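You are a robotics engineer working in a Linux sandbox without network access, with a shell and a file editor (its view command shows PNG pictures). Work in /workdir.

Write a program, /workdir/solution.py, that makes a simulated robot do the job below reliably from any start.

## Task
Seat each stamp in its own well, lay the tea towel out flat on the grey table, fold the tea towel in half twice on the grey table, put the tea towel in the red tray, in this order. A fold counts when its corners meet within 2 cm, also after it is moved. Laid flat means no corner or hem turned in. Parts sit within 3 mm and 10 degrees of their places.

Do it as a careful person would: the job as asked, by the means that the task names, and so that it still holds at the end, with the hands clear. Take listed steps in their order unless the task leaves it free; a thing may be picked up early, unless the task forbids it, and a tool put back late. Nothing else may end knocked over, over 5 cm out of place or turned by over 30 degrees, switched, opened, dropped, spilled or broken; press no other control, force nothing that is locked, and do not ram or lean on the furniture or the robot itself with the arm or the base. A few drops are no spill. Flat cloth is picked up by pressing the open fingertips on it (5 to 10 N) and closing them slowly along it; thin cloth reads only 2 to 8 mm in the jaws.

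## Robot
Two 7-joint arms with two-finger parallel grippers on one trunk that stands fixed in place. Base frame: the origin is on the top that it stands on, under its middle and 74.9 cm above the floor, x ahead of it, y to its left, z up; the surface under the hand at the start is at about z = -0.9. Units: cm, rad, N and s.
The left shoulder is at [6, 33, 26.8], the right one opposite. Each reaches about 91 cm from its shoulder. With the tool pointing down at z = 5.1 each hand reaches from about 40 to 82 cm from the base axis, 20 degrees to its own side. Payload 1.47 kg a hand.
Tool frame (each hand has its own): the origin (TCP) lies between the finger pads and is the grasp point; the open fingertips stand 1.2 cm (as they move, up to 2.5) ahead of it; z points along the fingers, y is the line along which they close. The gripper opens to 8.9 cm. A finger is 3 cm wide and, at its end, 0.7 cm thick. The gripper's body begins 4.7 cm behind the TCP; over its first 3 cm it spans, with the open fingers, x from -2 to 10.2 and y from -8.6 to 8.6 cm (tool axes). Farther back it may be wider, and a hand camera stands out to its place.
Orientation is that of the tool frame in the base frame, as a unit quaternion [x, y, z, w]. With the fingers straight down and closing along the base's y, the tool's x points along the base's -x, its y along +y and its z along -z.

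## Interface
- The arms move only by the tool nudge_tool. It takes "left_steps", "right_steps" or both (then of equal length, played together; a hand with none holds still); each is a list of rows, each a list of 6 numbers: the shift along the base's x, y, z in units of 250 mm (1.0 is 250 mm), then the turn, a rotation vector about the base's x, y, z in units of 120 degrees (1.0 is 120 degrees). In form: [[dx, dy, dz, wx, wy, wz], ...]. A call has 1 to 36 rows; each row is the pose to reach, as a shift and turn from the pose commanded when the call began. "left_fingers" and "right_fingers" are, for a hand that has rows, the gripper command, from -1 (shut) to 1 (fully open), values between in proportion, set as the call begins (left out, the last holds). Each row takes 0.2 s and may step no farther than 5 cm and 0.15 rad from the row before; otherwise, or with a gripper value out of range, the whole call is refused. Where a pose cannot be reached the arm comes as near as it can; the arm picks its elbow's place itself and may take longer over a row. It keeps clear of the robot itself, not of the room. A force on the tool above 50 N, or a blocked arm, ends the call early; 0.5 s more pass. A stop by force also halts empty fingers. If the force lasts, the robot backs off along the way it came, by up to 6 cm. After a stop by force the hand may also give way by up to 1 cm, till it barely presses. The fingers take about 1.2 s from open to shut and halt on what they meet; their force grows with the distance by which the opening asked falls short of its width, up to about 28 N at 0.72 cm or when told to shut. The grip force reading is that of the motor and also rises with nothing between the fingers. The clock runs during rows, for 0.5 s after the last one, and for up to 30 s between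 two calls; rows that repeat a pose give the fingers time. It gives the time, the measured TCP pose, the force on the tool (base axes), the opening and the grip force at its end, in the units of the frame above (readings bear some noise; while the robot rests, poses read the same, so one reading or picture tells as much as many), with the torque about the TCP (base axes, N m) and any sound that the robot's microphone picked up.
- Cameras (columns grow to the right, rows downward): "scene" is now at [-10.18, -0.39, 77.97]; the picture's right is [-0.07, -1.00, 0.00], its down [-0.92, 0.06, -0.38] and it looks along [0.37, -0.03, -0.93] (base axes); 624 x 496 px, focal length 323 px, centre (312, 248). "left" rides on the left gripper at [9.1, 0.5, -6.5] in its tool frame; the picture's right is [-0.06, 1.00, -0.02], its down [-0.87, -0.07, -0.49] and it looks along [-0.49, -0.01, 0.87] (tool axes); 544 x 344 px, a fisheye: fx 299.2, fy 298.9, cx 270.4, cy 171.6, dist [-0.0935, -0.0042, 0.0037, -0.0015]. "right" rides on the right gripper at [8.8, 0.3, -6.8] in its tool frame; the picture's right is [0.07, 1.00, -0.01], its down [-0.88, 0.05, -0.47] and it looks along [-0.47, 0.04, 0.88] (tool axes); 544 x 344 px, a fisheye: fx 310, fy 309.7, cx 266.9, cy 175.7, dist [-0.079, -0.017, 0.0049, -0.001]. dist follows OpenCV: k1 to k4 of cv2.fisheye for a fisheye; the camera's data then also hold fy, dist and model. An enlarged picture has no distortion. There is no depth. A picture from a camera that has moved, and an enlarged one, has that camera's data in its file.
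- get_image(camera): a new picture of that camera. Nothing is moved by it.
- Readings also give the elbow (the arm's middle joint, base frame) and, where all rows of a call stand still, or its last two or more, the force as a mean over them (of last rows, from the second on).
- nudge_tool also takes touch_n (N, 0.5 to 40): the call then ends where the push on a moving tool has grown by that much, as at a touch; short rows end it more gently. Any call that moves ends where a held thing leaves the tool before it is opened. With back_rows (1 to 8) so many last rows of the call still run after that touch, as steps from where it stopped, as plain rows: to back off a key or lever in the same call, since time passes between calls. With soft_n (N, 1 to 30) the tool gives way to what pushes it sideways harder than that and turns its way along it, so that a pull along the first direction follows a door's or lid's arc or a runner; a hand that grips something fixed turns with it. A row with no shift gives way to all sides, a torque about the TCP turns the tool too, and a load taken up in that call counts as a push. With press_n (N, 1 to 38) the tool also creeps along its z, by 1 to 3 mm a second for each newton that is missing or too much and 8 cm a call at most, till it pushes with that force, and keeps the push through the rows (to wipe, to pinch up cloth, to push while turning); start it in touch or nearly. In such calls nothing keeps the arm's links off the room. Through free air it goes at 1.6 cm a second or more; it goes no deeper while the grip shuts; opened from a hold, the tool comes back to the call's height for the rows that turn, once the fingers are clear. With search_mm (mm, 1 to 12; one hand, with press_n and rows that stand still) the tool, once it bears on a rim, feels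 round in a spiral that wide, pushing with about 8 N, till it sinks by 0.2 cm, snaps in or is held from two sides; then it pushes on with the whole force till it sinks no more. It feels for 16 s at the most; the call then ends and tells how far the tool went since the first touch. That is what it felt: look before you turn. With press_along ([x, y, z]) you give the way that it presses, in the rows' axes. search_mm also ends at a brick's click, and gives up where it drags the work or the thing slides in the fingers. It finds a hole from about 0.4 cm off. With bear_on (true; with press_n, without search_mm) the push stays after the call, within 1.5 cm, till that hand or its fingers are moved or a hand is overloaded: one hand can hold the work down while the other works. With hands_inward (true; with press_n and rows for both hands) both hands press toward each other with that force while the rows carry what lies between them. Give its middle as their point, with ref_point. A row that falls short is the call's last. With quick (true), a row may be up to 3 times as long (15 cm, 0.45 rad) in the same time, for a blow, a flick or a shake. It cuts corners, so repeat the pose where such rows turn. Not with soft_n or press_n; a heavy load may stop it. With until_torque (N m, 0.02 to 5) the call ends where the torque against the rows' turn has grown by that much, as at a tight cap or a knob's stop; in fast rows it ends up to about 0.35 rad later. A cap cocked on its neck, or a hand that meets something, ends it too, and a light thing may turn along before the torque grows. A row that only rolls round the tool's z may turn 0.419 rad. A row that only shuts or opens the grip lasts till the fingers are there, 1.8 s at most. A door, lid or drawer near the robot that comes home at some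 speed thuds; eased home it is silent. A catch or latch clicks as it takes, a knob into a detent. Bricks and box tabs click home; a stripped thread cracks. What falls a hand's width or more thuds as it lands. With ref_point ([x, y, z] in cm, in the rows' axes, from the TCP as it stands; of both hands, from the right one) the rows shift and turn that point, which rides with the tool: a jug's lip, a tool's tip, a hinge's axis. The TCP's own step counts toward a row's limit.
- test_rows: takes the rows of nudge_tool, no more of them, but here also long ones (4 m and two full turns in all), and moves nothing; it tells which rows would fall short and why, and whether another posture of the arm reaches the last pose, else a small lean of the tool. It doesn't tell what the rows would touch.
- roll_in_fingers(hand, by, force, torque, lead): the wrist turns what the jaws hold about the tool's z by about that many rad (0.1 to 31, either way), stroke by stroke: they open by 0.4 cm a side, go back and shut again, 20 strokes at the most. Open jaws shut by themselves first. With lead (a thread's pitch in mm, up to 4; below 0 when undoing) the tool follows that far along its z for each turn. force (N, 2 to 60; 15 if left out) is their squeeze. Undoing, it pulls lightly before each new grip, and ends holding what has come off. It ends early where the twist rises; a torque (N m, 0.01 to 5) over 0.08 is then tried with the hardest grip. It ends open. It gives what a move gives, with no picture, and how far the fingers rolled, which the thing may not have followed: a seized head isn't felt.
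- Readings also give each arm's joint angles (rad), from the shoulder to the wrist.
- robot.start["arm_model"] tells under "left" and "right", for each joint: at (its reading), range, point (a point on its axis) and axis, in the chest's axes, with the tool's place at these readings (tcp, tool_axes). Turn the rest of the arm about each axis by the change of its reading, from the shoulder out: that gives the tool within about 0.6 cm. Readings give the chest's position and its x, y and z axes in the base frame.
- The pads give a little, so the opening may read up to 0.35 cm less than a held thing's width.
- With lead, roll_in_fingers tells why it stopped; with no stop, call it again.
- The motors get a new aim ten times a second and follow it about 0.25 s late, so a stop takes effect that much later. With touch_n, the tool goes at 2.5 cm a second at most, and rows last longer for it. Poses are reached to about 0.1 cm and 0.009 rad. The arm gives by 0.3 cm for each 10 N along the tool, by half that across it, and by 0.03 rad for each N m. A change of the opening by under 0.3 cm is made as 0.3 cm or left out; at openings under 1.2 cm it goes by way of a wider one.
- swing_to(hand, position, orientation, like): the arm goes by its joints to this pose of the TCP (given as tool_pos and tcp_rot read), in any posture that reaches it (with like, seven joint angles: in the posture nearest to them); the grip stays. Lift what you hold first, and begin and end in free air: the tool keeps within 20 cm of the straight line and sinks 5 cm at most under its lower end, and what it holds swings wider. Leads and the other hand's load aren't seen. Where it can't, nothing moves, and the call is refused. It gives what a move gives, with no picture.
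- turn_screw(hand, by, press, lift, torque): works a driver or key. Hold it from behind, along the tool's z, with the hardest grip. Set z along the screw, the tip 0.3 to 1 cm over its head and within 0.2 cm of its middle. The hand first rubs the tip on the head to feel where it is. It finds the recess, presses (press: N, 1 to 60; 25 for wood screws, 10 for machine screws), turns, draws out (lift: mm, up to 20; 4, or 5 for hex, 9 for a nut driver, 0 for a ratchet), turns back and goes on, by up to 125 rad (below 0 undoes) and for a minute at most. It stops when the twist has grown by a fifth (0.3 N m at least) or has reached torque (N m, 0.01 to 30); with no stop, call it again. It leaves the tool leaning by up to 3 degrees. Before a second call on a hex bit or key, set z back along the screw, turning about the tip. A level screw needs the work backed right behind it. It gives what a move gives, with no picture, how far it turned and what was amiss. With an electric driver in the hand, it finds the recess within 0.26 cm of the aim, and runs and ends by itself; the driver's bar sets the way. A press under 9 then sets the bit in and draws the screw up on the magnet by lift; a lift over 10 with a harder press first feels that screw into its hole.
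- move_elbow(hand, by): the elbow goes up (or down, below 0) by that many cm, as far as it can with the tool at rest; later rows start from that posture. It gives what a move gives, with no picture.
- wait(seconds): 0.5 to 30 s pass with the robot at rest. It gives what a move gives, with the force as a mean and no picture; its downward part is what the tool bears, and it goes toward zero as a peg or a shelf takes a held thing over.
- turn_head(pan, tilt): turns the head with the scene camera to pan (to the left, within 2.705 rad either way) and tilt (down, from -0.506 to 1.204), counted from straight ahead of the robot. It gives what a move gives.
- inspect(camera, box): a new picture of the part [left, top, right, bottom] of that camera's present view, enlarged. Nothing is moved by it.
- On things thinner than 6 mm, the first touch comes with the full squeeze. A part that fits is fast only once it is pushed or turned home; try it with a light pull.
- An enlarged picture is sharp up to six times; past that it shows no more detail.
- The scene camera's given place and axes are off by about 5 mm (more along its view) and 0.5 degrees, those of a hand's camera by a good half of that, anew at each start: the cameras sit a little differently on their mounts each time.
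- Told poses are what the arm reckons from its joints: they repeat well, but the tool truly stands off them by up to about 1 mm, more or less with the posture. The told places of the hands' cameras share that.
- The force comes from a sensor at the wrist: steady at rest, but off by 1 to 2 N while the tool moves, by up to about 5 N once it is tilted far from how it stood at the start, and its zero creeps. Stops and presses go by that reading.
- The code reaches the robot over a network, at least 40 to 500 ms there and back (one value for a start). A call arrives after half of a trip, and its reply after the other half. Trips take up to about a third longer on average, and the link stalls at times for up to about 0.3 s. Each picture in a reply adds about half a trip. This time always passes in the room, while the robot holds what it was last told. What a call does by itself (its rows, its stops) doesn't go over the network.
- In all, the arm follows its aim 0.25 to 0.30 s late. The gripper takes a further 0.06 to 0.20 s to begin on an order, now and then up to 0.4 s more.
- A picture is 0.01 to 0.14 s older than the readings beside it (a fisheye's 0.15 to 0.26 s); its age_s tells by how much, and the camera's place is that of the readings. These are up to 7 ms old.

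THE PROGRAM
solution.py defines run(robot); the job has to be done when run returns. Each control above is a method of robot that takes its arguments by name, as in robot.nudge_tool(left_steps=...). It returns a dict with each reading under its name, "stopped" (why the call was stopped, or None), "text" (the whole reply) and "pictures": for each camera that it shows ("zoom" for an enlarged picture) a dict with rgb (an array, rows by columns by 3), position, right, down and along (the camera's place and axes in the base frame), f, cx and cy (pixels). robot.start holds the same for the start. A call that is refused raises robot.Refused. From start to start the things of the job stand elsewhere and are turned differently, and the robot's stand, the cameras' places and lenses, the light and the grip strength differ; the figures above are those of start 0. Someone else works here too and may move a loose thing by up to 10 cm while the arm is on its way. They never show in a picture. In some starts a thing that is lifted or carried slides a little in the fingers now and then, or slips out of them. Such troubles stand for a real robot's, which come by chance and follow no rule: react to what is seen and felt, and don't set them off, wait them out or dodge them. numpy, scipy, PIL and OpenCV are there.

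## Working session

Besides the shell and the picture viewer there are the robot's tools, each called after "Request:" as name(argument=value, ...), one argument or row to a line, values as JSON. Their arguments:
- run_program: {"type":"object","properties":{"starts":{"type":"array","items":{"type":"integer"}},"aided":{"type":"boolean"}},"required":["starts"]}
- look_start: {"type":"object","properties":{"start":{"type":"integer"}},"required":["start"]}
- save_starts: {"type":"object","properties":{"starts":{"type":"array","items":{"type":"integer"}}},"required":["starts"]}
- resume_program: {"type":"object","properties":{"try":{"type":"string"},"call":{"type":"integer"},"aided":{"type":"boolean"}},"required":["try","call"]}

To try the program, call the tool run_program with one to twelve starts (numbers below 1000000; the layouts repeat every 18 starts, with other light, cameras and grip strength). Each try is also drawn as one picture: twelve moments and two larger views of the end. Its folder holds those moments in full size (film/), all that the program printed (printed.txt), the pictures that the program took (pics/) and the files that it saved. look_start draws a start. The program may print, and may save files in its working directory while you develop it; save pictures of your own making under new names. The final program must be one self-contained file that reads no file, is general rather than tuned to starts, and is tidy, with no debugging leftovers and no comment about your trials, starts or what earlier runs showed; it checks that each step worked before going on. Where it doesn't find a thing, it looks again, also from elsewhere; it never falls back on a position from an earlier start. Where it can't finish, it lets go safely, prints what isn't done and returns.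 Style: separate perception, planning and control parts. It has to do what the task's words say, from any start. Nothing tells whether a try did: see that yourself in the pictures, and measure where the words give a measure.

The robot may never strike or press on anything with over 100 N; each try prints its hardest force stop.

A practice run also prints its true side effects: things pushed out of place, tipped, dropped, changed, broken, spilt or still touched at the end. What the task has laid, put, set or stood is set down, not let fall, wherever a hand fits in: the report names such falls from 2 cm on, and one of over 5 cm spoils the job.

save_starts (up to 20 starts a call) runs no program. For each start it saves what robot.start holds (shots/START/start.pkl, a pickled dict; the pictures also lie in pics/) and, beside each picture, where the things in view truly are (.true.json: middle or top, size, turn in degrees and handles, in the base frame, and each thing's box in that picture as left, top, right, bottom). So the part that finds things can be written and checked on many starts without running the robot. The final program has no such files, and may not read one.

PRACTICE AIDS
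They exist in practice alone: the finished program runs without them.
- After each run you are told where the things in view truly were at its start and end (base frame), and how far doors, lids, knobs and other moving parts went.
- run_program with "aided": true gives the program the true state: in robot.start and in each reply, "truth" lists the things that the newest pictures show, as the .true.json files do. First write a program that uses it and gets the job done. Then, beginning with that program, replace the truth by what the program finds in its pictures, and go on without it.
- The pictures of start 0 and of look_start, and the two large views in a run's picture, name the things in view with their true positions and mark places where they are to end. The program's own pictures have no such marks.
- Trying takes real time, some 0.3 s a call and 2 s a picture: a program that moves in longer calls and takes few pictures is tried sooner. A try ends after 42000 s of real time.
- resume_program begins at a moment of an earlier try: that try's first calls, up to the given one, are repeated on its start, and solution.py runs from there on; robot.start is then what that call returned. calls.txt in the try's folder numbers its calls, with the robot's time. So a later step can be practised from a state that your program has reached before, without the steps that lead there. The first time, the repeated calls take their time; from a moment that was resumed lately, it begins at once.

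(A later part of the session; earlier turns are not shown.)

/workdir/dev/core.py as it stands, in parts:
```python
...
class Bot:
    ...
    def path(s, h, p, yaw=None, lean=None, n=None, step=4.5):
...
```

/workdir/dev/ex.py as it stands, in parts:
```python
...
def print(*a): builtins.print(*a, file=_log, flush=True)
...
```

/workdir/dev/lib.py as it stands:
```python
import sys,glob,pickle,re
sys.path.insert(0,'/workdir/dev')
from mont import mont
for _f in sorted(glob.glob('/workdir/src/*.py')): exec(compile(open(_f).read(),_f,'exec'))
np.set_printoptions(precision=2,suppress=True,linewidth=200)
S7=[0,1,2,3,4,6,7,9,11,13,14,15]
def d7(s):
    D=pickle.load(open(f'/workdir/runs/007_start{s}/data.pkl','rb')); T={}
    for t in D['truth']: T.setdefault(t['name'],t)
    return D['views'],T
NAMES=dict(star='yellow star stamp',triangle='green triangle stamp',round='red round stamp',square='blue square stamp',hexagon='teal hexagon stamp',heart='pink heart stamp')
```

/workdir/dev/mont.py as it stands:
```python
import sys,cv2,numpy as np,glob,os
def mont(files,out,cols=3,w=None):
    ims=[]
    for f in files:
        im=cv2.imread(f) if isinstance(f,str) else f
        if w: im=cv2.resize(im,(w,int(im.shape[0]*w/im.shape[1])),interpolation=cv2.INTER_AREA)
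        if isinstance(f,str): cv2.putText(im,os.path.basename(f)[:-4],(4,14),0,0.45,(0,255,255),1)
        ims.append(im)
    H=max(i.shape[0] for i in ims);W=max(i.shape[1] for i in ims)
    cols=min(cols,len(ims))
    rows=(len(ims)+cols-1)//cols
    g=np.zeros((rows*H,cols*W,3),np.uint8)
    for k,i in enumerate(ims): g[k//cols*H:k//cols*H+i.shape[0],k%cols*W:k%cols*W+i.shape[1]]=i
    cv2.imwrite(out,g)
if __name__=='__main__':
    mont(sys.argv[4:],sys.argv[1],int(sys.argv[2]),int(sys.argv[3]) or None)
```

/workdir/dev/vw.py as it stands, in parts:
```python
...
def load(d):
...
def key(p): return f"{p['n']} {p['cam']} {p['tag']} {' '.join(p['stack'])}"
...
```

Request:
run_program(
  starts=[73,1013,1059,1021,1081,1035,1056,1096,1002,1004,1049,1019],
  aided=true,
)

```text
start 73: the program ran to its end; ended at 1041 s after 563 calls; force stops 0; side effects: none; picture: runs/048_start73/film.png
truly, at the start (base frame, cm): yellow star stamp middle [42.1, -38.3, 2.0], turned 102.0 degrees; green triangle stamp middle [56.6, -28.7, 1.4], turned -71.0 degrees; red round stamp middle [44.3, -45.3, 2.0], turned 54.0 degrees; blue square stamp middle [47.6, -29.3, 2.0], turned 0.0 degrees; teal hexagon stamp middle [41.4, -30.6, 2.0], turned 18.0 degrees; pink heart stamp middle [54.4, -41.9, 2.0], turned 113.0 degrees; tea towel middle [36.3, 5.9, 1.3], its own corners [[22.9, 2.3, -0.5], [39.0, 1.6, -0.5], [46.1, 12.9, -0.5], [31.4, 5.8, 3.9]], 23% lying open; grey table top [19.7, -2.9, -0.6], turned -90.0 degrees; red tray top [38.5, 32.2, -0.2], turned -90.0 degrees; wooden stamp holder middle [32.7, -39.7, 1.1], turned 102.0 degrees; grey project board middle [39.2, -38.3, -0.1], turned 102.0 degrees
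truly, at the end (base frame, cm): yellow star stamp middle [31.5, -46.2, 3.0], turned 102.0 degrees; green triangle stamp middle [30.6, -40.1, 3.0], turned -18.0 degrees; red round stamp middle [29.2, -35.0, 3.0], turned 50.0 degrees; blue square stamp middle [37.3, -44.9, 3.0], turned 12.0 degrees; teal hexagon stamp middle [36.0, -39.4, 3.0], turned 43.0 degrees; pink heart stamp middle [34.9, -33.8, 3.0], turned 102.0 degrees; tea towel middle [40.1, 32.3, 0.2], its own corners [[50.0, 24.7, 0.5], [50.4, 25.0, 0.0], [50.1, 25.1, 0.1], [50.1, 24.7, 0.3]], 26% lying open; grey table top [19.7, -2.9, -0.6], turned -90.0 degrees; red tray top [38.4, 32.5, -0.2], turned -90.0 degrees; red tray middle [38.4, 32.5, 0.8], turned 90.0 degrees; grey project board middle [39.2, -38.3, -0.1], turned 102.0 degrees; wooden stamp holder middle [33.2, -40.0, 1.1], turned 102.0 degrees
All steps are done.

start 1013: the program ran to its end; ended at 847 s after 528 calls; force stops 0; side effects: none; picture: runs/048_start1013/film.png
truly, at the start (base frame, cm): yellow star stamp middle [42.9, -33.9, 1.7], turned 98.0 degrees; green triangle stamp middle [46.4, -44.1, 1.7], turned -27.0 degrees; red round stamp middle [44.5, -38.9, 1.7], turned 155.0 degrees; blue square stamp middle [51.3, -44.1, 1.7], turned 30.0 degrees; teal hexagon stamp middle [52.2, -35.2, 1.7], turned 96.0 degrees; pink heart stamp middle [54.3, -46.7, 1.7], turned -57.0 degrees; tea towel middle [31.9, -6.5, 0.9], its own corners [[17.9, -12.1, -0.9], [33.5, -11.4, -0.8], [42.2, 0.8, -0.9], [24.5, -0.9, -0.7]], 26% lying open; grey table top [18.4, -6.3, -0.9], turned -90.0 degrees; red tray top [38.6, 23.5, -0.5], turned -103.0 degrees; wooden stamp holder middle [31.3, -43.0, 0.8],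 turned 105.0 degrees; grey project board middle [38.4, -41.1, -0.4], turned 105.0 degrees; red tray middle [38.6, 23.5, 0.6], turned 77.0 degrees
truly, at the end (base frame, cm): yellow star stamp middle [29.7, -49.0, 2.7], turned 104.0 degrees; green triangle stamp middle [28.8, -42.8, 2.7], turned -16.0 degrees; red round stamp middle [27.1, -37.7, 2.7], turned 155.0 degrees; blue square stamp middle [35.3, -47.6, 2.7], turned 14.0 degrees; teal hexagon stamp middle [34.0, -42.0, 2.7], turned 103.0 degrees; pink heart stamp middle [32.7, -36.5, 2.7], turned 104.0 degrees; tea towel middle [41.8, 22.8, -0.2], its own corners [[49.6, 13.0, 0.5], [50.7, 14.3, -0.4], [50.4, 14.2, -0.4], [50.0, 13.6, -0.4]], 25% lying open; grey table top [18.4, -6.3, -0.9], turned -90.0 degrees; red tray top [38.5, 23.9, -0.5], turned -103.0 degrees; red tray middle [38.5, 23.9, 0.6], turned 77.0 degrees; grey project board middle [38.5, -41.1, -0.4], turned 105.0 degrees; wooden stamp holder middle [31.3, -42.6, 0.8], turned 104.0 degrees; dauber middle [44.9, 66.9, 1.7], turned -90.0 degrees
All steps are done.

start 1059: the program ran to its end; ended at 486 s after 308 calls; force stops 0; side effects: gift tray was pushed out of place; picture: runs/048_start1059/film.png
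truly, at the start (base frame, cm): yellow star stamp middle [46.8, -37.9, 1.7], turned -151.0 degrees; green triangle stamp middle [38.2, -45.7, 1.7], turned 178.0 degrees; red round stamp middle [47.9, -31.8, 1.7], turned 8.0 degrees; blue square stamp middle [53.9, -25.6, 1.1], turned 77.0 degrees; teal hexagon stamp middle [41.2, -42.7, 1.7], turned 38.0 degrees; pink heart stamp middle [48.6, -45.3, 1.7], turned 43.0 degrees; tea towel middle [38.5, -3.7, 1.1], its own corners [[25.8, -8.2, -0.7], [42.1, -8.1, -0.7], [46.7, 4.7, -0.7], [31.6, 3.4, -0.5]], 24% lying open; grey table top [18.8, 0.0, -0.8], turned -91.0 degrees; red tray top [43.5, 27.5, -0.4], turned -90.0 degrees; wooden stamp holder middle [31.9, -34.7, 0.5], turned 83.0 degrees; grey project board middle [38.6, -35.6, -0.3], turned 83.0 degrees
truly, at the end (base frame, cm): yellow star stamp middle [28.5, -40.0, 2.3], turned -133.0 degrees; green triangle stamp middle [29.1, -35.2, 2.3], turned -157.0 degrees; red round stamp middle [29.6, -29.4, 2.3], turned 8.0 degrees; blue square stamp middle [33.5, -40.5, 2.3], turned 83.0 degrees; teal hexagon stamp middle [34.3, -35.3, 2.3], turned 23.0 degrees; pink heart stamp middle [35.0, -30.1, 2.3], turned 83.0 degrees; tea towel middle [38.5, -3.7, 1.1], its own corners [[25.8, -8.2, -0.7], [42.1, -8.1, -0.7], [46.7, 4.7, -0.7], [31.6, 3.4, -0.5]], 24% lying open; grey table top [18.8, 0.0, -0.8], turned -91.0 degrees; red tray top [41.4, 42.1, -0.4], turned -91.0 degrees; grey project board middle [38.3, -35.8, -0.3], turned 83.0 degrees; wooden stamp holder middle [31.6, -35.0, 0.5], turned 83.0 degrees; red tray middle [41.4, 42.1, 0.8], turned 89.0 degrees
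Starting over with the towel: the corner has moved.
Starting over with the towel: the corner has moved.
Starting over with the towel: the corner has moved.
Starting over with the towel: the corner has moved.

start 1021: the program ran to its end; ended at 990 s after 634 calls; force stops 0; side effects: gift tray was pushed out of place; picture: runs/048_start1021/film.png
truly, at the start (base frame, cm): yellow star stamp middle [49.1, -45.7, 1.8], turned 59.0 degrees; green triangle stamp middle [54.8, -34.2, 1.3], turned 81.0 degrees; red round stamp middle [42.9, -51.0, 1.7], turned -143.0 degrees; blue square stamp middle [47.1, -37.9, 1.8], turned 73.0 degrees; teal hexagon stamp middle [44.0, -32.1, 1.8], turned 153.0 degrees; pink heart stamp middle [42.3, -38.6, 1.8], turned 48.0 degrees; tea towel middle [35.1, -4.3, 1.5], its own corners [[21.5, -7.3, -0.6], [34.2, -10.3, -0.6], [43.0, 4.0, -0.6], [28.8, -4.9, 4.6]], 20% lying open; grey table top [21.9, -3.3, -0.7], turned -95.0 degrees; red tray top [45.7, 23.0, -0.3], turned -87.0 degrees; wooden stamp holder middle [30.3, -40.1, 0.6], turned 90.0 degrees; grey project board middle [37.4, -40.1, -0.2], turned 90.0 degrees; red tray middle [45.7, 23.0, 0.9], turned 93.0 degrees
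truly, at the end (base frame, cm): yellow star stamp middle [27.4, -45.8, 2.5], turned 90.0 degrees; green triangle stamp middle [27.1, -40.1, 2.5], turned 90.0 degrees; red round stamp middle [27.6, -34.6, 2.5], turned -141.0 degrees; blue square stamp middle [33.3, -45.8, 2.5], turned 90.0 degrees; teal hexagon stamp middle [33.2, -40.2, 2.5], turned 151.0 degrees; pink heart stamp middle [33.2, -34.6, 2.5], turned 93.0 degrees; tea towel middle [33.7, 0.6, -0.3], its own corners [[32.0, -20.9, -0.6], [37.2, 15.4, -0.6], [42.3, 20.7, -0.6], [40.2, -20.6, -0.6]], 48% lying open; grey table top [21.9, -3.3, -0.7], turned -95.0 degrees; red tray top [47.3, 39.9, -0.3], turned -95.0 degrees; grey project board middle [37.5, -40.1, -0.2], turned 90.0 degrees; wooden stamp holder middle [30.4, -40.2, 0.6], turned 90.0 degrees; red tray middle [47.3, 39.9, 0.9], turned 85.0 degrees; dauber middle [54.8, 67.3, 1.9], turned -95.0 degrees
Starting over with the towel: the towel's corners do not meet.
Starting over with the towel: the towel did not open.
Starting over with the towel: the towel did not open.
Starting over with the towel: the towel did not open.

start 1081: the program ran to its end; ended at 961 s after 576 calls; force stops 0; side effects: none; picture: runs/048_start1081/film.png
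truly, at the start (base frame, cm): yellow star stamp middle [42.1, -38.3, 2.0], turned 102.0 degrees; green triangle stamp middle [56.6, -28.7, 1.4], turned -71.0 degrees; red round stamp middle [44.3, -45.3, 2.0], turned 54.0 degrees; blue square stamp middle [47.6, -29.3, 2.0], turned 0.0 degrees; teal hexagon stamp middle [41.4, -30.6, 2.0], turned 18.0 degrees; pink heart stamp middle [54.4, -41.9, 2.0], turned 113.0 degrees; tea towel middle [36.3, 5.9, 1.3], its own corners [[22.9, 2.3, -0.5], [39.0, 1.6, -0.5], [46.1, 12.9, -0.5], [31.4, 5.8, 3.9]], 23% lying open; grey table top [19.7, -2.9, -0.6], turned -90.0 degrees; red tray top [38.5, 32.2, -0.2], turned -90.0 degrees; wooden stamp holder middle [32.7, -39.7, 1.1], turned 102.0 degrees; grey project board middle [39.2, -38.3, -0.1], turned 102.0 degrees; red tray middle [38.5, 32.2, 0.8], turned 90.0 degrees
truly, at the end (base frame, cm): yellow star stamp middle [31.2, -46.0, 3.0], turned 102.0 degrees; green triangle stamp middle [30.3, -39.8, 3.0], turned -17.0 degrees; red round stamp middle [28.9, -34.7, 3.0], turned 53.0 degrees; blue square stamp middle [37.0, -44.7, 3.0], turned 13.0 degrees; teal hexagon stamp middle [35.7, -39.1, 3.0], turned 42.0 degrees; pink heart stamp middle [34.5, -33.3, 3.0], turned 103.0 degrees; tea towel middle [40.0, 32.8, 0.2], its own corners [[50.2, 25.4, 0.4], [50.4, 25.5, 0.0], [50.2, 25.1, 0.1], [50.2, 25.0, 0.2]], 25% lying open; grey table top [19.7, -2.9, -0.6], turned -90.0 degrees; red tray top [38.4, 32.5, -0.2], turned -90.0 degrees; red tray middle [38.4, 32.5, 0.8], turned 90.0 degrees; grey project board middle [39.2, -38.3, -0.1], turned 102.0 degrees; wooden stamp holder middle [32.9, -39.7, 1.1], turned 103.0 degrees
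All steps are done.

start 1035: the program ran to its end; ended at 431 s after 301 calls; force stops 0; side effects: gift tray was pushed out of place; picture: runs/048_start1035/film.png
truly, at the start (base frame, cm): yellow star stamp middle [48.2, -24.7, 2.1], turned 135.0 degrees; green triangle stamp middle [41.2, -26.3, 2.1], turned -85.0 degrees; red round stamp middle [41.3, -38.6, 2.1], turned -21.0 degrees; blue square stamp middle [48.0, -33.7, 2.1], turned 98.0 degrees; teal hexagon stamp middle [44.2, -20.2, 1.9], turned 154.0 degrees; pink heart stamp middle [51.8, -38.6, 2.1], turned 177.0 degrees; tea towel middle [40.8, 6.3, 1.6], its own corners [[27.7, 0.5, -0.3], [43.6, 2.3, -0.3], [49.1, 14.1, -0.3], [34.0, 6.7, 1.8]], 21% lying open; grey table top [19.3, 3.1, -0.4], turned -90.0 degrees; red tray top [42.4, 31.9, 0.0], turned -87.0 degrees; wooden stamp holder middle [31.3, -31.9, 1.0], turned 92.0 degrees; grey project board middle [38.2, -31.7, 0.2], turned 92.0 degrees; red tray middle [42.4, 31.9, 1.1], turned 93.0 degrees
truly, at the end (base frame, cm): yellow star stamp middle [28.9, -37.1, 2.7], turned 164.0 degrees; green triangle stamp middle [29.0, -31.2, 2.7], turned -28.0 degrees; red round stamp middle [28.5, -26.4, 2.7], turned -20.0 degrees; blue square stamp middle [34.1, -36.7, 2.7], turned 92.0 degrees; teal hexagon stamp middle [34.0, -31.4, 2.7], turned 152.0 degrees; pink heart stamp middle [33.9, -26.2, 2.7], turned 91.0 degrees; tea towel middle [40.8, 6.3, 1.6], its own corners [[27.7, 0.5, -0.3], [43.6, 2.3, -0.3], [49.1, 14.1, -0.3], [34.0, 6.7, 1.8]], 21% lying open; grey table top [19.3, 3.1, -0.4], turned -90.0 degrees; red tray top [42.5, 44.3, 0.0], turned -89.0 degrees; grey project board middle [38.2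, -31.6, 0.2], turned 92.0 degrees; wooden stamp holder middle [31.4, -31.6, 1.0], turned 92.0 degrees; red tray middle [42.5, 44.3, 1.1], turned 91.0 degrees
Starting over with the towel: the towel is not in sight.
Starting over with the towel: the towel is not in sight.
Starting over with the towel: the towel is not in sight.
Starting over with the towel: the towel is not in sight.

start 1056: the program ran to its end; ended at 836 s after 518 calls; force stops 0; side effects: gift tray was pushed out of place; picture: runs/048_start1056/film.png
truly, at the start (base frame, cm): yellow star stamp middle [43.6, -39.9, 1.9], turned -104.0 degrees; green triangle stamp middle [41.3, -45.0, 1.9], turned 110.0 degrees; red round stamp middle [52.2, -32.1, 1.9], turned -37.0 degrees; blue square stamp middle [44.5, -32.2, 1.9], turned -144.0 degrees; teal hexagon stamp middle [42.1, -25.1, 1.4], turned -91.0 degrees; pink heart stamp middle [52.1, -46.2, 1.9], turned -150.0 degrees; tea towel middle [32.8, -1.4, 1.5], its own corners [[19.0, -5.0, -0.4], [34.6, -5.8, -0.4], [42.3, 4.7, -0.4], [25.2, -0.3, 3.3]], 21% lying open; grey table top [19.5, -2.0, -0.5], turned -89.0 degrees; red tray top [38.7, 29.9, -0.1], turned -80.0 degrees; wooden stamp holder middle [32.7, -37.2, 0.7], turned 90.0 degrees; grey project board middle [39.7, -37.2, 0.0], turned 90.0 degrees
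truly, at the end (base frame, cm): yellow star stamp middle [30.3, -42.3, 2.5], turned -127.0 degrees; green triangle stamp middle [29.6, -36.9, 2.5], turned 90.0 degrees; red round stamp middle [30.2, -31.6, 2.5], turned -36.0 degrees; blue square stamp middle [35.3, -42.2, 2.5], turned 180.0 degrees; teal hexagon stamp middle [35.4, -36.9, 2.5], turned -91.0 degrees; pink heart stamp middle [35.6, -31.6, 2.5], turned 89.0 degrees; tea towel middle [51.4, 7.7, 1.6], its own corners [[52.8, 10.4, 5.0], [48.9, 3.1, 0.6], [47.7, 3.2, -0.3], [59.1, 12.8, -0.2]], 23% lying open; grey table top [19.5, -2.0, -0.5], turned -89.0 degrees; red tray top [41.3, 39.6, -0.1], turned -89.0 degrees; grey project board middle [39.7, -37.2, 0.0], turned 89.0 degrees; wooden stamp holder middle [32.8, -36.9, 0.7], turned 89.0 degrees; red tray middle [41.3, 39.6, 1.0], turned 91.0 degrees
Starting over with the towel: the towel did not open.
Starting over with the towel: the towel did not open.
Starting over with the towel: this is not a long hem.
Starting over with the towel: a corner has only now come free.

start 1096: the program ran to its end; ended at 832 s after 553 calls; force stops 0; side effects: none; picture: runs/048_start1096/film.png
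truly, at the start (base frame, cm): yellow star stamp middle [46.0, -41.1, 2.3], turned 118.0 degrees; green triangle stamp middle [42.7, -36.0, 2.3], turned 154.0 degrees; red round stamp middle [52.4, -43.7, 2.3], turned -18.0 degrees; blue square stamp middle [56.4, -40.3, 2.3], turned 103.0 degrees; teal hexagon stamp middle [49.7, -26.3, 2.3], turned -96.0 degrees; pink heart stamp middle [41.1, -28.1, 2.3], turned 161.0 degrees; tea towel middle [34.6, -4.0, 1.9], its own corners [[21.7, -10.0, -0.1], [37.7, -8.4, -0.1], [43.3, 2.9, -0.1], [28.1, -4.6, 3.3]], 22% lying open; grey table top [19.1, -4.5, -0.2], turned -87.0 degrees; red tray top [38.0, 28.6, 0.2], turned -90.0 degrees; wooden stamp holder middle [33.4, -39.8, 1.1], turned 109.0 degrees; grey project board middle [40.0, -37.6, 0.3], turned 109.0 degrees
truly, at the end (base frame, cm): yellow star stamp middle [31.7, -46.2, 2.9], turned 108.0 degrees; green triangle stamp middle [29.6, -41.1, 2.9], turned 109.0 degrees; red round stamp middle [28.4, -35.8, 2.9], turned -21.0 degrees; blue square stamp middle [36.9, -44.3, 2.9], turned 108.0 degrees; teal hexagon stamp middle [35.1, -39.2, 2.9], turned -71.0 degrees; pink heart stamp middle [33.6, -34.1, 2.9], turned 108.0 degrees; tea towel middle [40.0, 29.3, 0.6], its own corners [[49.5, 21.3, 0.9], [49.5, 20.7, 0.3], [49.1, 20.9, 0.5], [50.5, 22.0, 0.5]], 26% lying open; grey table top [19.1, -4.5, -0.2], turned -87.0 degrees; red tray top [38.1, 28.9, 0.2], turned -90.0 degrees; red tray middle [38.1, 28.9, 1.3], turned 90.0 degrees; grey project board middle [39.2, -37.6, 0.3], turned 109.0 degrees; wooden stamp holder middle [32.6, -40.1, 1.1], turned 109.0 degrees
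All steps are done.

start 1002: the program ran to its end; ended at 856 s after 554 calls; force stops 0; side effects: none; picture: runs/048_start1002/film.png
truly, at the start (base frame, cm): yellow star stamp middle [43.6, -40.0, 1.9], turned -104.0 degrees; green triangle stamp middle [41.3, -45.0, 1.9], turned 110.0 degrees; red round stamp middle [52.2, -32.1, 1.9], turned -37.0 degrees; blue square stamp middle [44.5, -32.2, 1.9], turned -144.0 degrees; teal hexagon stamp middle [42.1, -25.1, 1.4], turned -91.0 degrees; pink heart stamp middle [52.1, -46.2, 1.9], turned -150.0 degrees; tea towel middle [32.8, -1.4, 1.5], its own corners [[19.0, -5.0, -0.4], [34.6, -5.8, -0.4], [42.3, 4.7, -0.4], [25.2, -0.3, 3.3]], 21% lying open; grey table top [19.5, -2.0, -0.5], turned -89.0 degrees; red tray top [38.7, 29.9, -0.1], turned -80.0 degrees; wooden stamp holder middle [32.7, -37.2, 0.7], turned 90.0 degrees; grey project board middle [39.6, -37.2, 0.0], turned 90.0 degrees; red tray middle [38.7, 29.9, 1.0], turned 100.0 degrees
truly, at the end (base frame, cm): yellow star stamp middle [30.2, -42.8, 2.5], turned -127.0 degrees; green triangle stamp middle [29.5, -37.4, 2.5], turned 89.0 degrees; red round stamp middle [30.2, -32.1, 2.5], turned -41.0 degrees; blue square stamp middle [35.3, -42.8, 2.5], turned 179.0 degrees; teal hexagon stamp middle [35.3, -37.5, 2.5], turned -91.0 degrees; pink heart stamp middle [35.6, -32.2, 2.5], turned 89.0 degrees; tea towel middle [40.8, 31.2, 0.2], its own corners [[51.8, 24.8, 0.4], [52.5, 27.2, 0.0], [51.9, 26.6, 0.1], [52.3, 25.0, 0.0]], 27% lying open; grey table top [19.5, -2.0, -0.5], turned -89.0 degrees; red tray top [38.6, 30.4, -0.1], turned -80.0 degrees; red tray middle [38.6, 30.4, 1.0], turned 100.0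 degrees; grey project board middle [39.6, -37.3, 0.0], turned 89.0 degrees; wooden stamp holder middle [32.7, -37.5, 0.7], turned 89.0 degrees
All steps are done.

start 1004: the program ran to its end; ended at 941 s after 576 calls; force stops 0; side effects: none; picture: runs/048_start1004/film.png
truly, at the start (base frame, cm): yellow star stamp middle [52.0, -43.4, 1.9], turned 55.0 degrees; green triangle stamp middle [57.9, -30.7, 1.6], turned -86.0 degrees; red round stamp middle [47.4, -36.3, 1.9], turned 131.0 degrees; blue square stamp middle [44.8, -45.6, 1.9], turned 125.0 degrees; teal hexagon stamp middle [44.6, -25.6, 1.6], turned -101.0 degrees; pink heart stamp middle [59.1, -43.7, 1.3], turned -51.0 degrees; tea towel middle [37.9, -5.7, 1.8], its own corners [[24.2, -10.5, -0.4], [37.0, -12.1, -0.4], [45.7, 2.8, -0.4], [30.7, -5.2, 2.7]], 21% lying open; grey table top [20.7, -3.6, -0.5], turned -87.0 degrees; red tray top [42.4, 28.7, -0.1], turned -81.0 degrees; wooden stamp holder middle [35.5, -37.3, 0.8], turned 93.0 degrees; grey project board middle [42.2, -36.9, 0.0], turned 93.0 degrees; red tray middle [42.4, 28.7, 1.0], turned 99.0 degrees
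truly, at the end (base frame, cm): yellow star stamp middle [33.3, -42.5, 2.5], turned 23.0 degrees; green triangle stamp middle [33.3, -37.3, 2.5], turned -26.0 degrees; red round stamp middle [32.6, -32.7, 2.5], turned 131.0 degrees; blue square stamp middle [38.4, -42.2, 2.5], turned 95.0 degrees; teal hexagon stamp middle [38.0, -37.2, 2.5], turned -84.0 degrees; pink heart stamp middle [37.8, -32.2, 2.5], turned 95.0 degrees; tea towel middle [43.5, 28.9, 0.4], its own corners [[54.8, 23.0, 1.0], [54.7, 23.4, 0.2], [54.6, 23.3, 0.3], [54.9, 23.3, 0.4]], 26% lying open; grey table top [20.7, -3.6, -0.5], turned -87.0 degrees; red tray top [42.4, 28.7, -0.1], turned -81.0 degrees; red tray middle [42.4, 28.7, 1.0], turned 99.0 degrees; grey project board middle [42.2, -36.8, 0.0], turned 93.0 degrees; wooden stamp holder middle [35.5, -37.4, 0.8], turned 95.0 degrees
All steps are done.

start 1049: the program ran to its end; ended at 742 s after 508 calls; force stops 0; side effects: gift tray was pushed out of place; picture: runs/048_start1049/film.png
truly, at the start (base frame, cm): yellow star stamp middle [42.9, -33.9, 1.7], turned 98.0 degrees; green triangle stamp middle [46.4, -44.1, 1.7], turned -27.0 degrees; red round stamp middle [44.5, -38.9, 1.7], turned 155.0 degrees; blue square stamp middle [51.3, -44.1, 1.7], turned 30.0 degrees; teal hexagon stamp middle [52.2, -35.2, 1.7], turned 96.0 degrees; pink heart stamp middle [54.3, -46.7, 1.7], turned -57.0 degrees; tea towel middle [31.9, -6.5, 0.9], its own corners [[17.9, -12.1, -0.9], [33.5, -11.4, -0.8], [42.2, 0.8, -0.9], [24.5, -0.9, -0.7]], 26% lying open; grey table top [18.4, -6.3, -0.9], turned -90.0 degrees; red tray top [38.6, 23.5, -0.5], turned -103.0 degrees; wooden stamp holder middle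 [31.3, -43.0, 0.8], turned 105.0 degrees; grey project board middle [38.4, -41.1, -0.4], turned 105.0 degrees; red tray middle [38.6, 23.5, 0.6], turned 77.0 degrees
truly, at the end (base frame, cm): yellow star stamp middle [30.2, -49.3, 2.7], turned 104.0 degrees; green triangle stamp middle [29.1, -43.3, 2.7], turned -14.0 degrees; red round stamp middle [27.5, -38.2, 2.7], turned 156.0 degrees; blue square stamp middle [35.9, -47.8, 2.7], turned 14.0 degrees; teal hexagon stamp middle [34.5, -42.3, 2.7], turned 105.0 degrees; pink heart stamp middle [33.1, -36.8, 2.7], turned 105.0 degrees; tea towel middle [44.9, 11.6, 0.2], its own corners [[58.3, 10.6, -3.9], [27.6, 2.1, -0.6], [26.7, 11.3, -0.4], [58.7, 20.2, -1.4]], 36% lying open; grey table top [18.4, -6.3, -0.9], turned -90.0 degrees; red tray top [39.8, 39.2, -0.5], turned -90.0 degrees; grey project board middle [38.5, -41.1, -0.4], turned 105.0 degrees; wooden stamp holder middle [31.7, -43.0, 0.8], turned 105.0 degrees; red tray middle [39.8, 39.2, 0.6], turned 90.0 degrees; dauber middle [44.9, 66.9, 1.7], turned -90.0 degrees
Starting over with the towel: the towel's corners do not meet.
Starting over with the towel: this is not a long hem.
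Starting over with the towel: a corner has only now come free.
Starting over with the towel: the hands would meet.

start 1019: the program ran to its end; ended at 805 s after 532 calls; force stops 0; side effects: none; picture: runs/048_start1019/film.png
truly, at the start (base frame, cm): yellow star stamp middle [49.7, -28.1, 1.8], turned -87.0 degrees; green triangle stamp middle [57.1, -26.5, 1.2], turned -95.0 degrees; red round stamp middle [53.4, -33.3, 1.8], turned -140.0 degrees; blue square stamp middle [58.0, -39.8, 1.5], turned -6.0 degrees; teal hexagon stamp middle [45.0, -46.0, 1.8], turned -116.0 degrees; pink heart stamp middle [52.8, -46.5, 1.8], turned -138.0 degrees; tea towel middle [40.4, 1.9, 1.1], its own corners [[26.6, -3.9, -0.8], [42.4, -3.5, -0.8], [48.3, 9.5, -0.8], [38.3, 7.2, -0.8]], 24% lying open; grey table top [21.0, -2.4, -0.9], turned -89.0 degrees; red tray top [40.6, 27.5, -0.5], turned -88.0 degrees; wooden stamp holder middle [33.3, -38.5, 0.7], turned 97.0 degrees; grey project board middle [40.6, -37.6, -0.4], turned 97.0 degrees; red tray middle [40.6, 27.5, 0.6], turned 92.0 degrees
truly, at the end (base frame, cm): yellow star stamp middle [31.4, -45.0, 2.7], turned -119.0 degrees; green triangle stamp middle [30.8, -39.7, 2.7], turned -143.0 degrees; red round stamp middle [29.7, -33.5, 2.7], turned -142.0 degrees; blue square stamp middle [36.9, -44.2, 2.5], turned 7.0 degrees; teal hexagon stamp middle [36.1, -38.4, 2.5], turned -142.0 degrees; pink heart stamp middle [35.5, -32.7, 2.5], turned 97.0 degrees; tea towel middle [42.4, 28.5, 0.0], its own corners [[52.5, 21.1, 1.0], [52.0, 20.5, -0.3], [52.1, 20.6, -0.2], [52.5, 21.7, 0.6]], 26% lying open; grey table top [21.0, -2.4, -0.9], turned -89.0 degrees; red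 tray top [40.7, 27.9, -0.5], turned -88.0 degrees; red tray middle [40.7, 27.9, 0.6], turned 92.0 degrees; grey project board middle [40.5, -37.9, -0.4], turned 97.0 degrees; wooden stamp holder middle [33.2, -38.9, 0.7], turned 97.0 degrees
All steps are done.
```

```bash
cd /workdir; for s in 1056 1049 1021; do echo "== $s"; sed -n '/STAMPS DONE/,$p' runs/048_start$s/log.txt | grep -v 'STOP.*touch\|TRAY\|PINCH True\|STOP.*grown\|^ \|END' | cut -c1-230 | sed 's/ and  */ /' | head -34; done
```

```text
== 1056
[185 t=300] STAMPS DONE
[206 t=328] LOOK 302 [([23.1, 4.5], 0.84, 'r'), ([18.7, -5.3], 0.92, 'l')]
[220 t=350] LOOK 380 [([25.9, 8.3], 0.59, 'r')]
[233 t=374] SPAN 41.4
[242 t=389] LOOK 692 [([32.2, -4.0], 0.9, 'r'), ([57.6, -21.0], 0.51, 'l')]
[255 t=410] SPAN 34.9
[266 t=432] SHEET [[52.1, 18.9], [21.7, 21.0], [22.4, -21.5], [53.3, -22.7]] sides [30.5  42.52 30.92 41.68] skew -3.89 gaps [0.27 0.4  0.59 1.07] dent 0.43
[278 t=452] SHEET [[52.0, 19.8], [22.0, 21.0], [23.0, -21.4], [53.9, -23.1]] sides [30.06 42.33 30.95 42.97] skew -4.15 gaps [0.28 0.48 0.37 1.24] dent 0.45
[290 t=474] SHEET [[52.7, 20.4], [4.5, 20.4], [24.5, -22.9], [53.2, -22.9]] sides [48.22 47.7  28.77 43.3 ] skew -13.51 gaps [0.39 7.11 0.41 0.81] dent 11.89
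[290 t=474] SETBACK the towel did not open ['_sr2', 'run', '_smooth']
[311 t=495] LOOK 1367 [([22.0, -22.6], 0.89, 'r'), ([54.1, -22.5], 0.51, 'l'), ([53.2, 20.0], 0.91, 'r'), ([21.8, 20.4], 0.79, 'l')]
[328 t=530] LOOK 631 []
[341 t=555] SPAN 44.9
[351 t=573] LOOK 648 [([38.9, -10.9], 0.83, 'r'), ([58.2, 24.4], 0.62, 'r'), ([36.0, 6.5], 0.83, 'l')]
[364 t=592] SPAN 33.3
[375 t=615] SHEET [[54.8, 24.1], [24.4, 20.7], [24.1, -19.9], [55.2, -19.3]] sides [30.62 40.6  31.15 43.31] skew 3.18 gaps [1.51 0.23 0.71 0.01] dent 0.58
[388 t=638] SHEET [[54.4, 21.1], [11.6, 26.7], [11.6, -14.3], [55.1, -22.5]] sides [43.14 40.97 44.34 43.63] skew -10.24 gaps [0.01 2.48 4.25 3.23] dent 5.02
[388 t=638] SETBACK the towel did not open ['_sr2', 'run', '_smooth']
[409 t=660] LOOK 1327 [([24.2, -21.7], 0.74, 'r'), ([55.8, -19.5], 0.8, 'l'), ([23.0, 21.5], 0.72, 'l')]
[426 t=696] LOOK 449 []
[441 t=723] SPAN 46.0
[451 t=741] LOOK 690 [([38.7, 13.6], 0.65, 'l')]
[464 t=762] SPAN 23.1
[464 t=762] SETBACK this is not a long hem ['_sr2', 'run', '_lay_down']
[465 t=764]   STOP stopped in row 12 (right hand): the held thing left the tool; the commanded pose is now the measured one
[465 t=764] SETBACK stopped in row 12 (right hand): the held thing left the tool; the commanded pose is now the measured one ['set_down', 'go', '_move', 'move']
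[486 t=789] LOOK 361 []
[501 t=815] LOOK 158 [([53.5, -6.5], 0.84, 'l')]
[501 t=815] SETBACK a corner has only now come free ['_sr2', 'run', '_take_long_hem']
RuntimeError: enough

== 1049
[184 t=255] STAMPS DONE
[205 t=281] LOOK 362 [([18.0, -12.2], 0.88, 'l'), ([38.6, -14.0], 0.86, 'l')]
[219 t=300] LOOK 449 [([24.9, 2.6], 0.7, 'r')]
[232 t=324] SPAN 45.9
[241 t=339] LOOK 626 [([32.2, -2.4], 0.89, 'r'), ([37.4, 11.0], 0.87, 'l')]
[255 t=360] SPAN 35.0
[266 t=381] SHEET [[52.4, 19.4], [21.5, 21.1], [20.9, -20.4], [52.1, -18.5]] sides [30.89 41.53 31.26 37.88] skew 0.67 gaps [0.74 0.2  0.58 0.21] dent 0.57
[286 t=414] SHEET [[52.1, 18.2], [22.7, 20.5], [21.0, -21.5], [51.9, -21.1]] sides [29.46 42.   30.82 39.33] skew -0.32 gaps [0.1  0.57 0.48 0.18] dent 0.67
[314 t=464] SHEET [[52.4, 18.2], [22.2, 19.6], [21.5, -22.6], [51.7, -20.9]] sides [30.3  42.15 30.28 39.02] skew 1.05 gaps [0.06 0.12 0.19 0.16] dent 0.69
[326 t=483] SHEET [[52.6, 17.8], [22.4, 19.5], [21.4, -22.2], [51.8, -21.5]] sides [30.26 41.75 30.42 39.31] skew 0.32 gaps [0.1  0.06 0.19 0.05] dent 0.56
[327 t=483] FLAT d03 d12 d01 d32 [30.8, 30.2, 42.3, 37.2] all 51.5 0.89 C [[21.6, 19.3, -0.8], [21.7, -23.0, -0.8], [51.6, -18.8, -0.9], [52.4, 18.4, -0.9]] yaw 0.0 z -0.99
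[327 t=483] SETBACK the towel's corners do not meet ['first_fold', '_fold', '_take_far_edge', '_in_shape']
[348 t=506] LOOK 1269 [([21.8, -22.9], 0.85, 'r'), ([52.9, 19.4], 0.87, 'r'), ([21.4, 20.2], 0.78, 'l')]
[365 t=538] LOOK 682 [([22.4, 4.7], 0.77, 'r')]
[379 t=563] SPAN 47.0
[389 t=581] LOOK 705 [([57.2, 22.1], 0.77, 'r'), ([35.3, 6.8], 0.57, 'l'), ([34.3, -10.7], 0.86, 'r')]
[402 t=601] SPAN 23.1
[402 t=601] SETBACK this is not a long hem ['_sr2', 'run', '_lay_down']
[403 t=603]   STOP stopped in row 10 (right hand): the held thing left the tool; the commanded pose is now the measured one
[403 t=603] SETBACK stopped in row 10 (right hand): the held thing left the tool; the commanded pose is now the measured one ['set_down', 'go', '_move', 'move']
[424 t=627] LOOK 313 []
[439 t=651] LOOK 260 [([33.9, 6.3], 0.84, 'r')]
[439 t=651] SETBACK a corner has only now come free ['_sr2', 'run', '_take_long_hem']
[465 t=680] LOOK 327 [([57.2, 20.1], 0.89, 'r'), ([52.6, 20.8], 0.81, 'l'), ([34.8, 7.1], 0.85, 'r')]
[480 t=704] LOOK 443 [([27.6, 11.2], 0.88, 'r')]
[491 t=718] SETBACK the hands would meet ['through', '_move', 'move', '_mind_hands']
[491 t=718] SETBACK the hands would meet ['go', '_move', 'move', '_mind_hands']
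RuntimeError: enough

== 1021
[185 t=265] STAMPS DONE
[206 t=293] LOOK 286 [([25.9, -0.1], 0.76, 'r'), ([22.4, -8.1], 0.8, 'l')]
[219 t=313] LOOK 278 [([42.7, 24.5], 0.52, 'r'), ([26.1, 12.9], 0.91, 'r')]
[233 t=341] SPAN 46.9
[242 t=357] LOOK 602 [([36.8, -1.7], 0.91, 'r')]
[255 t=378] SPAN 34.9
[266 t=399] SHEET [[58.1, 18.5], [27.3, 22.6], [23.7, -19.7], [54.9, -23.5]] sides [31.02 42.42 31.46 42.14] skew -2.25 gaps [0.75 0.25 0.56 0.74] dent 0.45
[278 t=417] SHEET [[58.4, 19.4], [27.5, 22.5], [23.7, -20.3], [54.7, -23.3]] sides [31.04 42.97 31.18 42.89] skew -0.62 gaps [0.47 0.15 0.11 0.5 ] dent 0.91
[279 t=417] FLAT d03 d12 d01 d32 [30.9, 30.8, 42.6, 42.4] all 52.6 0.97 C [[27.3, 22.3, -0.6], [23.3, -20.1, -0.5], [54.0, -23.0, -0.6], [58.0, 19.2, -0.6]] yaw -0.08 z -0.7
[290 t=434] SHEET [[62.3, 19.6], [31.0, 22.8], [27.7, -19.9], [58.9, -22.9]] sides [31.5  42.86 31.43 42.61] skew -0.96 gaps [0.39 0.26 0.14 0.39] dent 0.34
[297 t=446] SEEN 1 [([-0.5, 0.3], [[0.1, -0.5]]), ([-0.5, -0.5], [[-0.1, 0.7]])]
[299 t=449] LEAN 0.44
[307 t=460] SCOOP [('l', [63.8, 18.31, 0.18], 0.2, 21.6), ('r', [60.46, -22.05, 0.32], 0.2, 21.6)]
[308 t=460] scooped d03 d12 d01 d32 [29.6, 29.4, 43.1, 42.2] all 52.4 0.96 C [[35.3, 22.6, -0.6], [31.9, -20.4, -0.5], [61.1, -23.0, 1.8], [64.6, 19.1, 1.8]] yaw -0.08 z -0.7
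[314 t=469] SEEN -1 [([-0.3, 0.1], [[0.7, -0.4]]), ([-0.3, -0.2], [[0.4, 0.2]])]
[316 t=472] FEET [('l', [36.91, 21.42, 0.35], 0.2, 21.7), ('r', [33.71, -19.48, 0.38], 0.2, 21.2)]
[317 t=472] placed d03 d12 d01 d32 [3.9, 3.5, 42.8, 42.7] all 43.0 0.49 C [[34.3, 22.5, -0.6], [31.4, -20.2, -0.6], [33.6, -20.3, 2.1], [37.0, 22.3, 2.2]] yaw -0.08 z -0.7
[324 t=479] released d03 d12 d01 d32 [0.5, 0.4, 43.0, 42.4] all 43.0 0.5 C [[34.4, 22.6, -0.6], [31.4, -20.3, -0.6], [31.1, -20.0, -0.6], [34.1, 22.3, -0.4]] yaw -0.08 z -0.7
[336 t=491] laid d03 d12 d01 d32 [0.4, 0.4, 43.0, 42.4] all 43.0 0.5 C [[34.4, 22.6, -0.6], [31.4, -20.3, -0.6], [31.1, -20.0, -0.6], [34.2, 22.3, -0.4]] yaw -0.08 z -0.7
[341 t=500] SHEET [[50.3, 22.2], [34.7, 22.6], [31.3, -20.2], [46.8, -21.9]] sides [15.59 42.93 15.55 44.24] skew 0.45 gaps [0.79 0.05 0.2  0.73] dent 0.6
[352 t=521] SHEET [[50.2, 22.1], [34.7, 22.6], [31.4, -20.2], [46.9, -22.0]] sides [15.52 42.97 15.62 44.21] skew 0.16 gaps [0.65 0.12 0.26 0.78] dent 0.49
[353 t=521] FOLD1 d03 d12 d01 d32 [0.4, 0.4, 43.0, 42.4] all 43.0 0.5 C [[34.4, 22.6, -0.6], [31.4, -20.3, -0.6], [31.1, -20.0, -0.6], [34.2, 22.3, -0.4]] yaw -0.08 z -0.7
[366 t=550] SHEET [[61.4, 6.7], [28.4, 9.9], [24.2, -5.1], [60.1, -9.0]] sides [33.22 15.57 36.14 15.77] skew 2.1 gaps [0.31 0.33 0.49 0.52] dent 1.05
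[366 t=550] SETBACK the towel's corners do not meet ['second_fold', '_fold', '_take_far_edge', '_in_shape']
[387 t=572] LOOK 684 [([17.1, -3.4], 0.92, 'l'), ([60.4, -9.2], 0.9, 'r'), ([18.8, 12.4], 0.92, 'r')]
[402 t=598] LOOK 403 [([29.8, -9.0], 0.75, 'l'), ([34.8, 2.0], 0.91, 'r')]
[416 t=627] SPAN 41.6
[426 t=645] LOOK 439 [([58.9, -26.9], 0.88, 'l'), ([62.6, 17.6], 0.93, 'r'), ([49.3, 15.4], 0.91, 'l'), ([44.9, -19.5], 0.93, 'r')]
[439 t=662] SPAN 35.5
[450 t=686] SHEET [[42.2, 23.1], [26.8, 20.7], [25.0, -19.9], [40.6, -19.1]] sides [15.59 40.61 15.62 42.18] skew 4.2 gaps [1.93 0.44 0.62 0.06] dent 1.34
[450 t=686] SETBACK the towel did not open ['_sr2', 'run', '_smooth']
[471 t=708] LOOK 645 [([25.1, -19.4], 0.92, 'r'), ([41.4, -19.5], 0.91, 'l'), ([43.1, 20.8], 0.92, 'r'), ([27.9, 21.6], 0.9, 'l')]
[488 t=740] LOOK 305 [([40.1, 3.2], 0.92, 'r'), ([28.9, -6.7], 0.79, 'l')]
[501 t=765] SPAN 40.4
```

```bash
cd /workdir && cat dev/t21.py; grep -h TABLE runs/048_*/log.txt | grep -o '[{s][^)]*[})]$' | tr '\n' ' '; python3 - <<'E'
import sys; sys.path.insert(0,'dev')
from vw import *
for s,ns in ((1056,(260,295)),(1049,(320,330)),(1021,(360,370)),(1059,(195,225)),(1035,(195,215))):
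    print(s,[key(p)[:40] for p in load(f'runs/048_start{s}') if ns[0]<p['n']<ns[1]])
E
```

```text
"""t21.py run:start:n,... cols width : chosen views with true corners"""
import sys; sys.path.insert(0,'dev')
from lib import *
import vw
ims=[]; w=int(sys.argv[3])
for item in sys.argv[1].split(','):
    r,s,n=item.split(':'); d=vw.dirs(r,s)[0]
    p=[p for p in vw.load(d) if p['n']<=int(n)][-1]
    v=View(vw.dec(p)); im=v.rgb[...,::-1]; k=w/im.shape[1]
    im=cv2.resize(im,(w,int(im.shape[0]*k)),interpolation=cv2.INTER_AREA)
    t=p['truth'].get('tea towel')
    if t:
        for i,q in enumerate(v.project(np.array(t['own_corners']))*k):
            if np.abs(q).max()<3000:
                q=tuple(int(a) for a in q); cv2.circle(im,q,2,(0,0,0),-1); cv2.putText(im,str(i),(q[0]+3,q[1]-3),0,0.45,(0,0,0),1)
    cv2.putText(im,f"{r} s{s} {p['n']} {p['cam'][0]} {p['tag']}",(3,12),0,0.42,(255,0,255),1);ims.append(im)
mont(ims,'out/m.png',int(sys.argv[2]))
{'left'} set() {'left'} set() set() set() set() set() set() set() set() set() 1056 ['266 right measure run _smooth g measure ', '278 right measure run _smooth g measure ', '290 right measure run _smooth g measure ']
1049 ['326 right measure run _smooth g measure ']
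1021 ['366 right measure _fold _take_far_edge g']
1059 ['197 right _seat g run _inspect_holder _v', '200 right _seat g run _inspect_holder _v', '203 scene find clear_lane make_room g fi', '206 left find clear_lane make_room g fin', '215 scene find make_room _slide g find p', '218 left find make_room _slide g find pl', '221 scene look run _take_long_hem g look', '224 left look g run _take_long_hem _take']
1035 ['196 scene find clear_lane make_room g fi', '199 left find clear_lane make_room g fin', '208 scene find make_room _slide g find p', '211 left find make_room _slide g find pl', '214 scene look run _take_long_hem g look']
```

```bash
cd /workdir && grep -l "{'left'}" runs/048_*/log.txt; python3 dev/t21.py 48:1056:278,48:1056:290,48:1049:326,48:1021:366,48:1059:224,48:1035:214 3 600
```

```text
runs/048_start1002/log.txt
runs/048_start1013/log.txt
```

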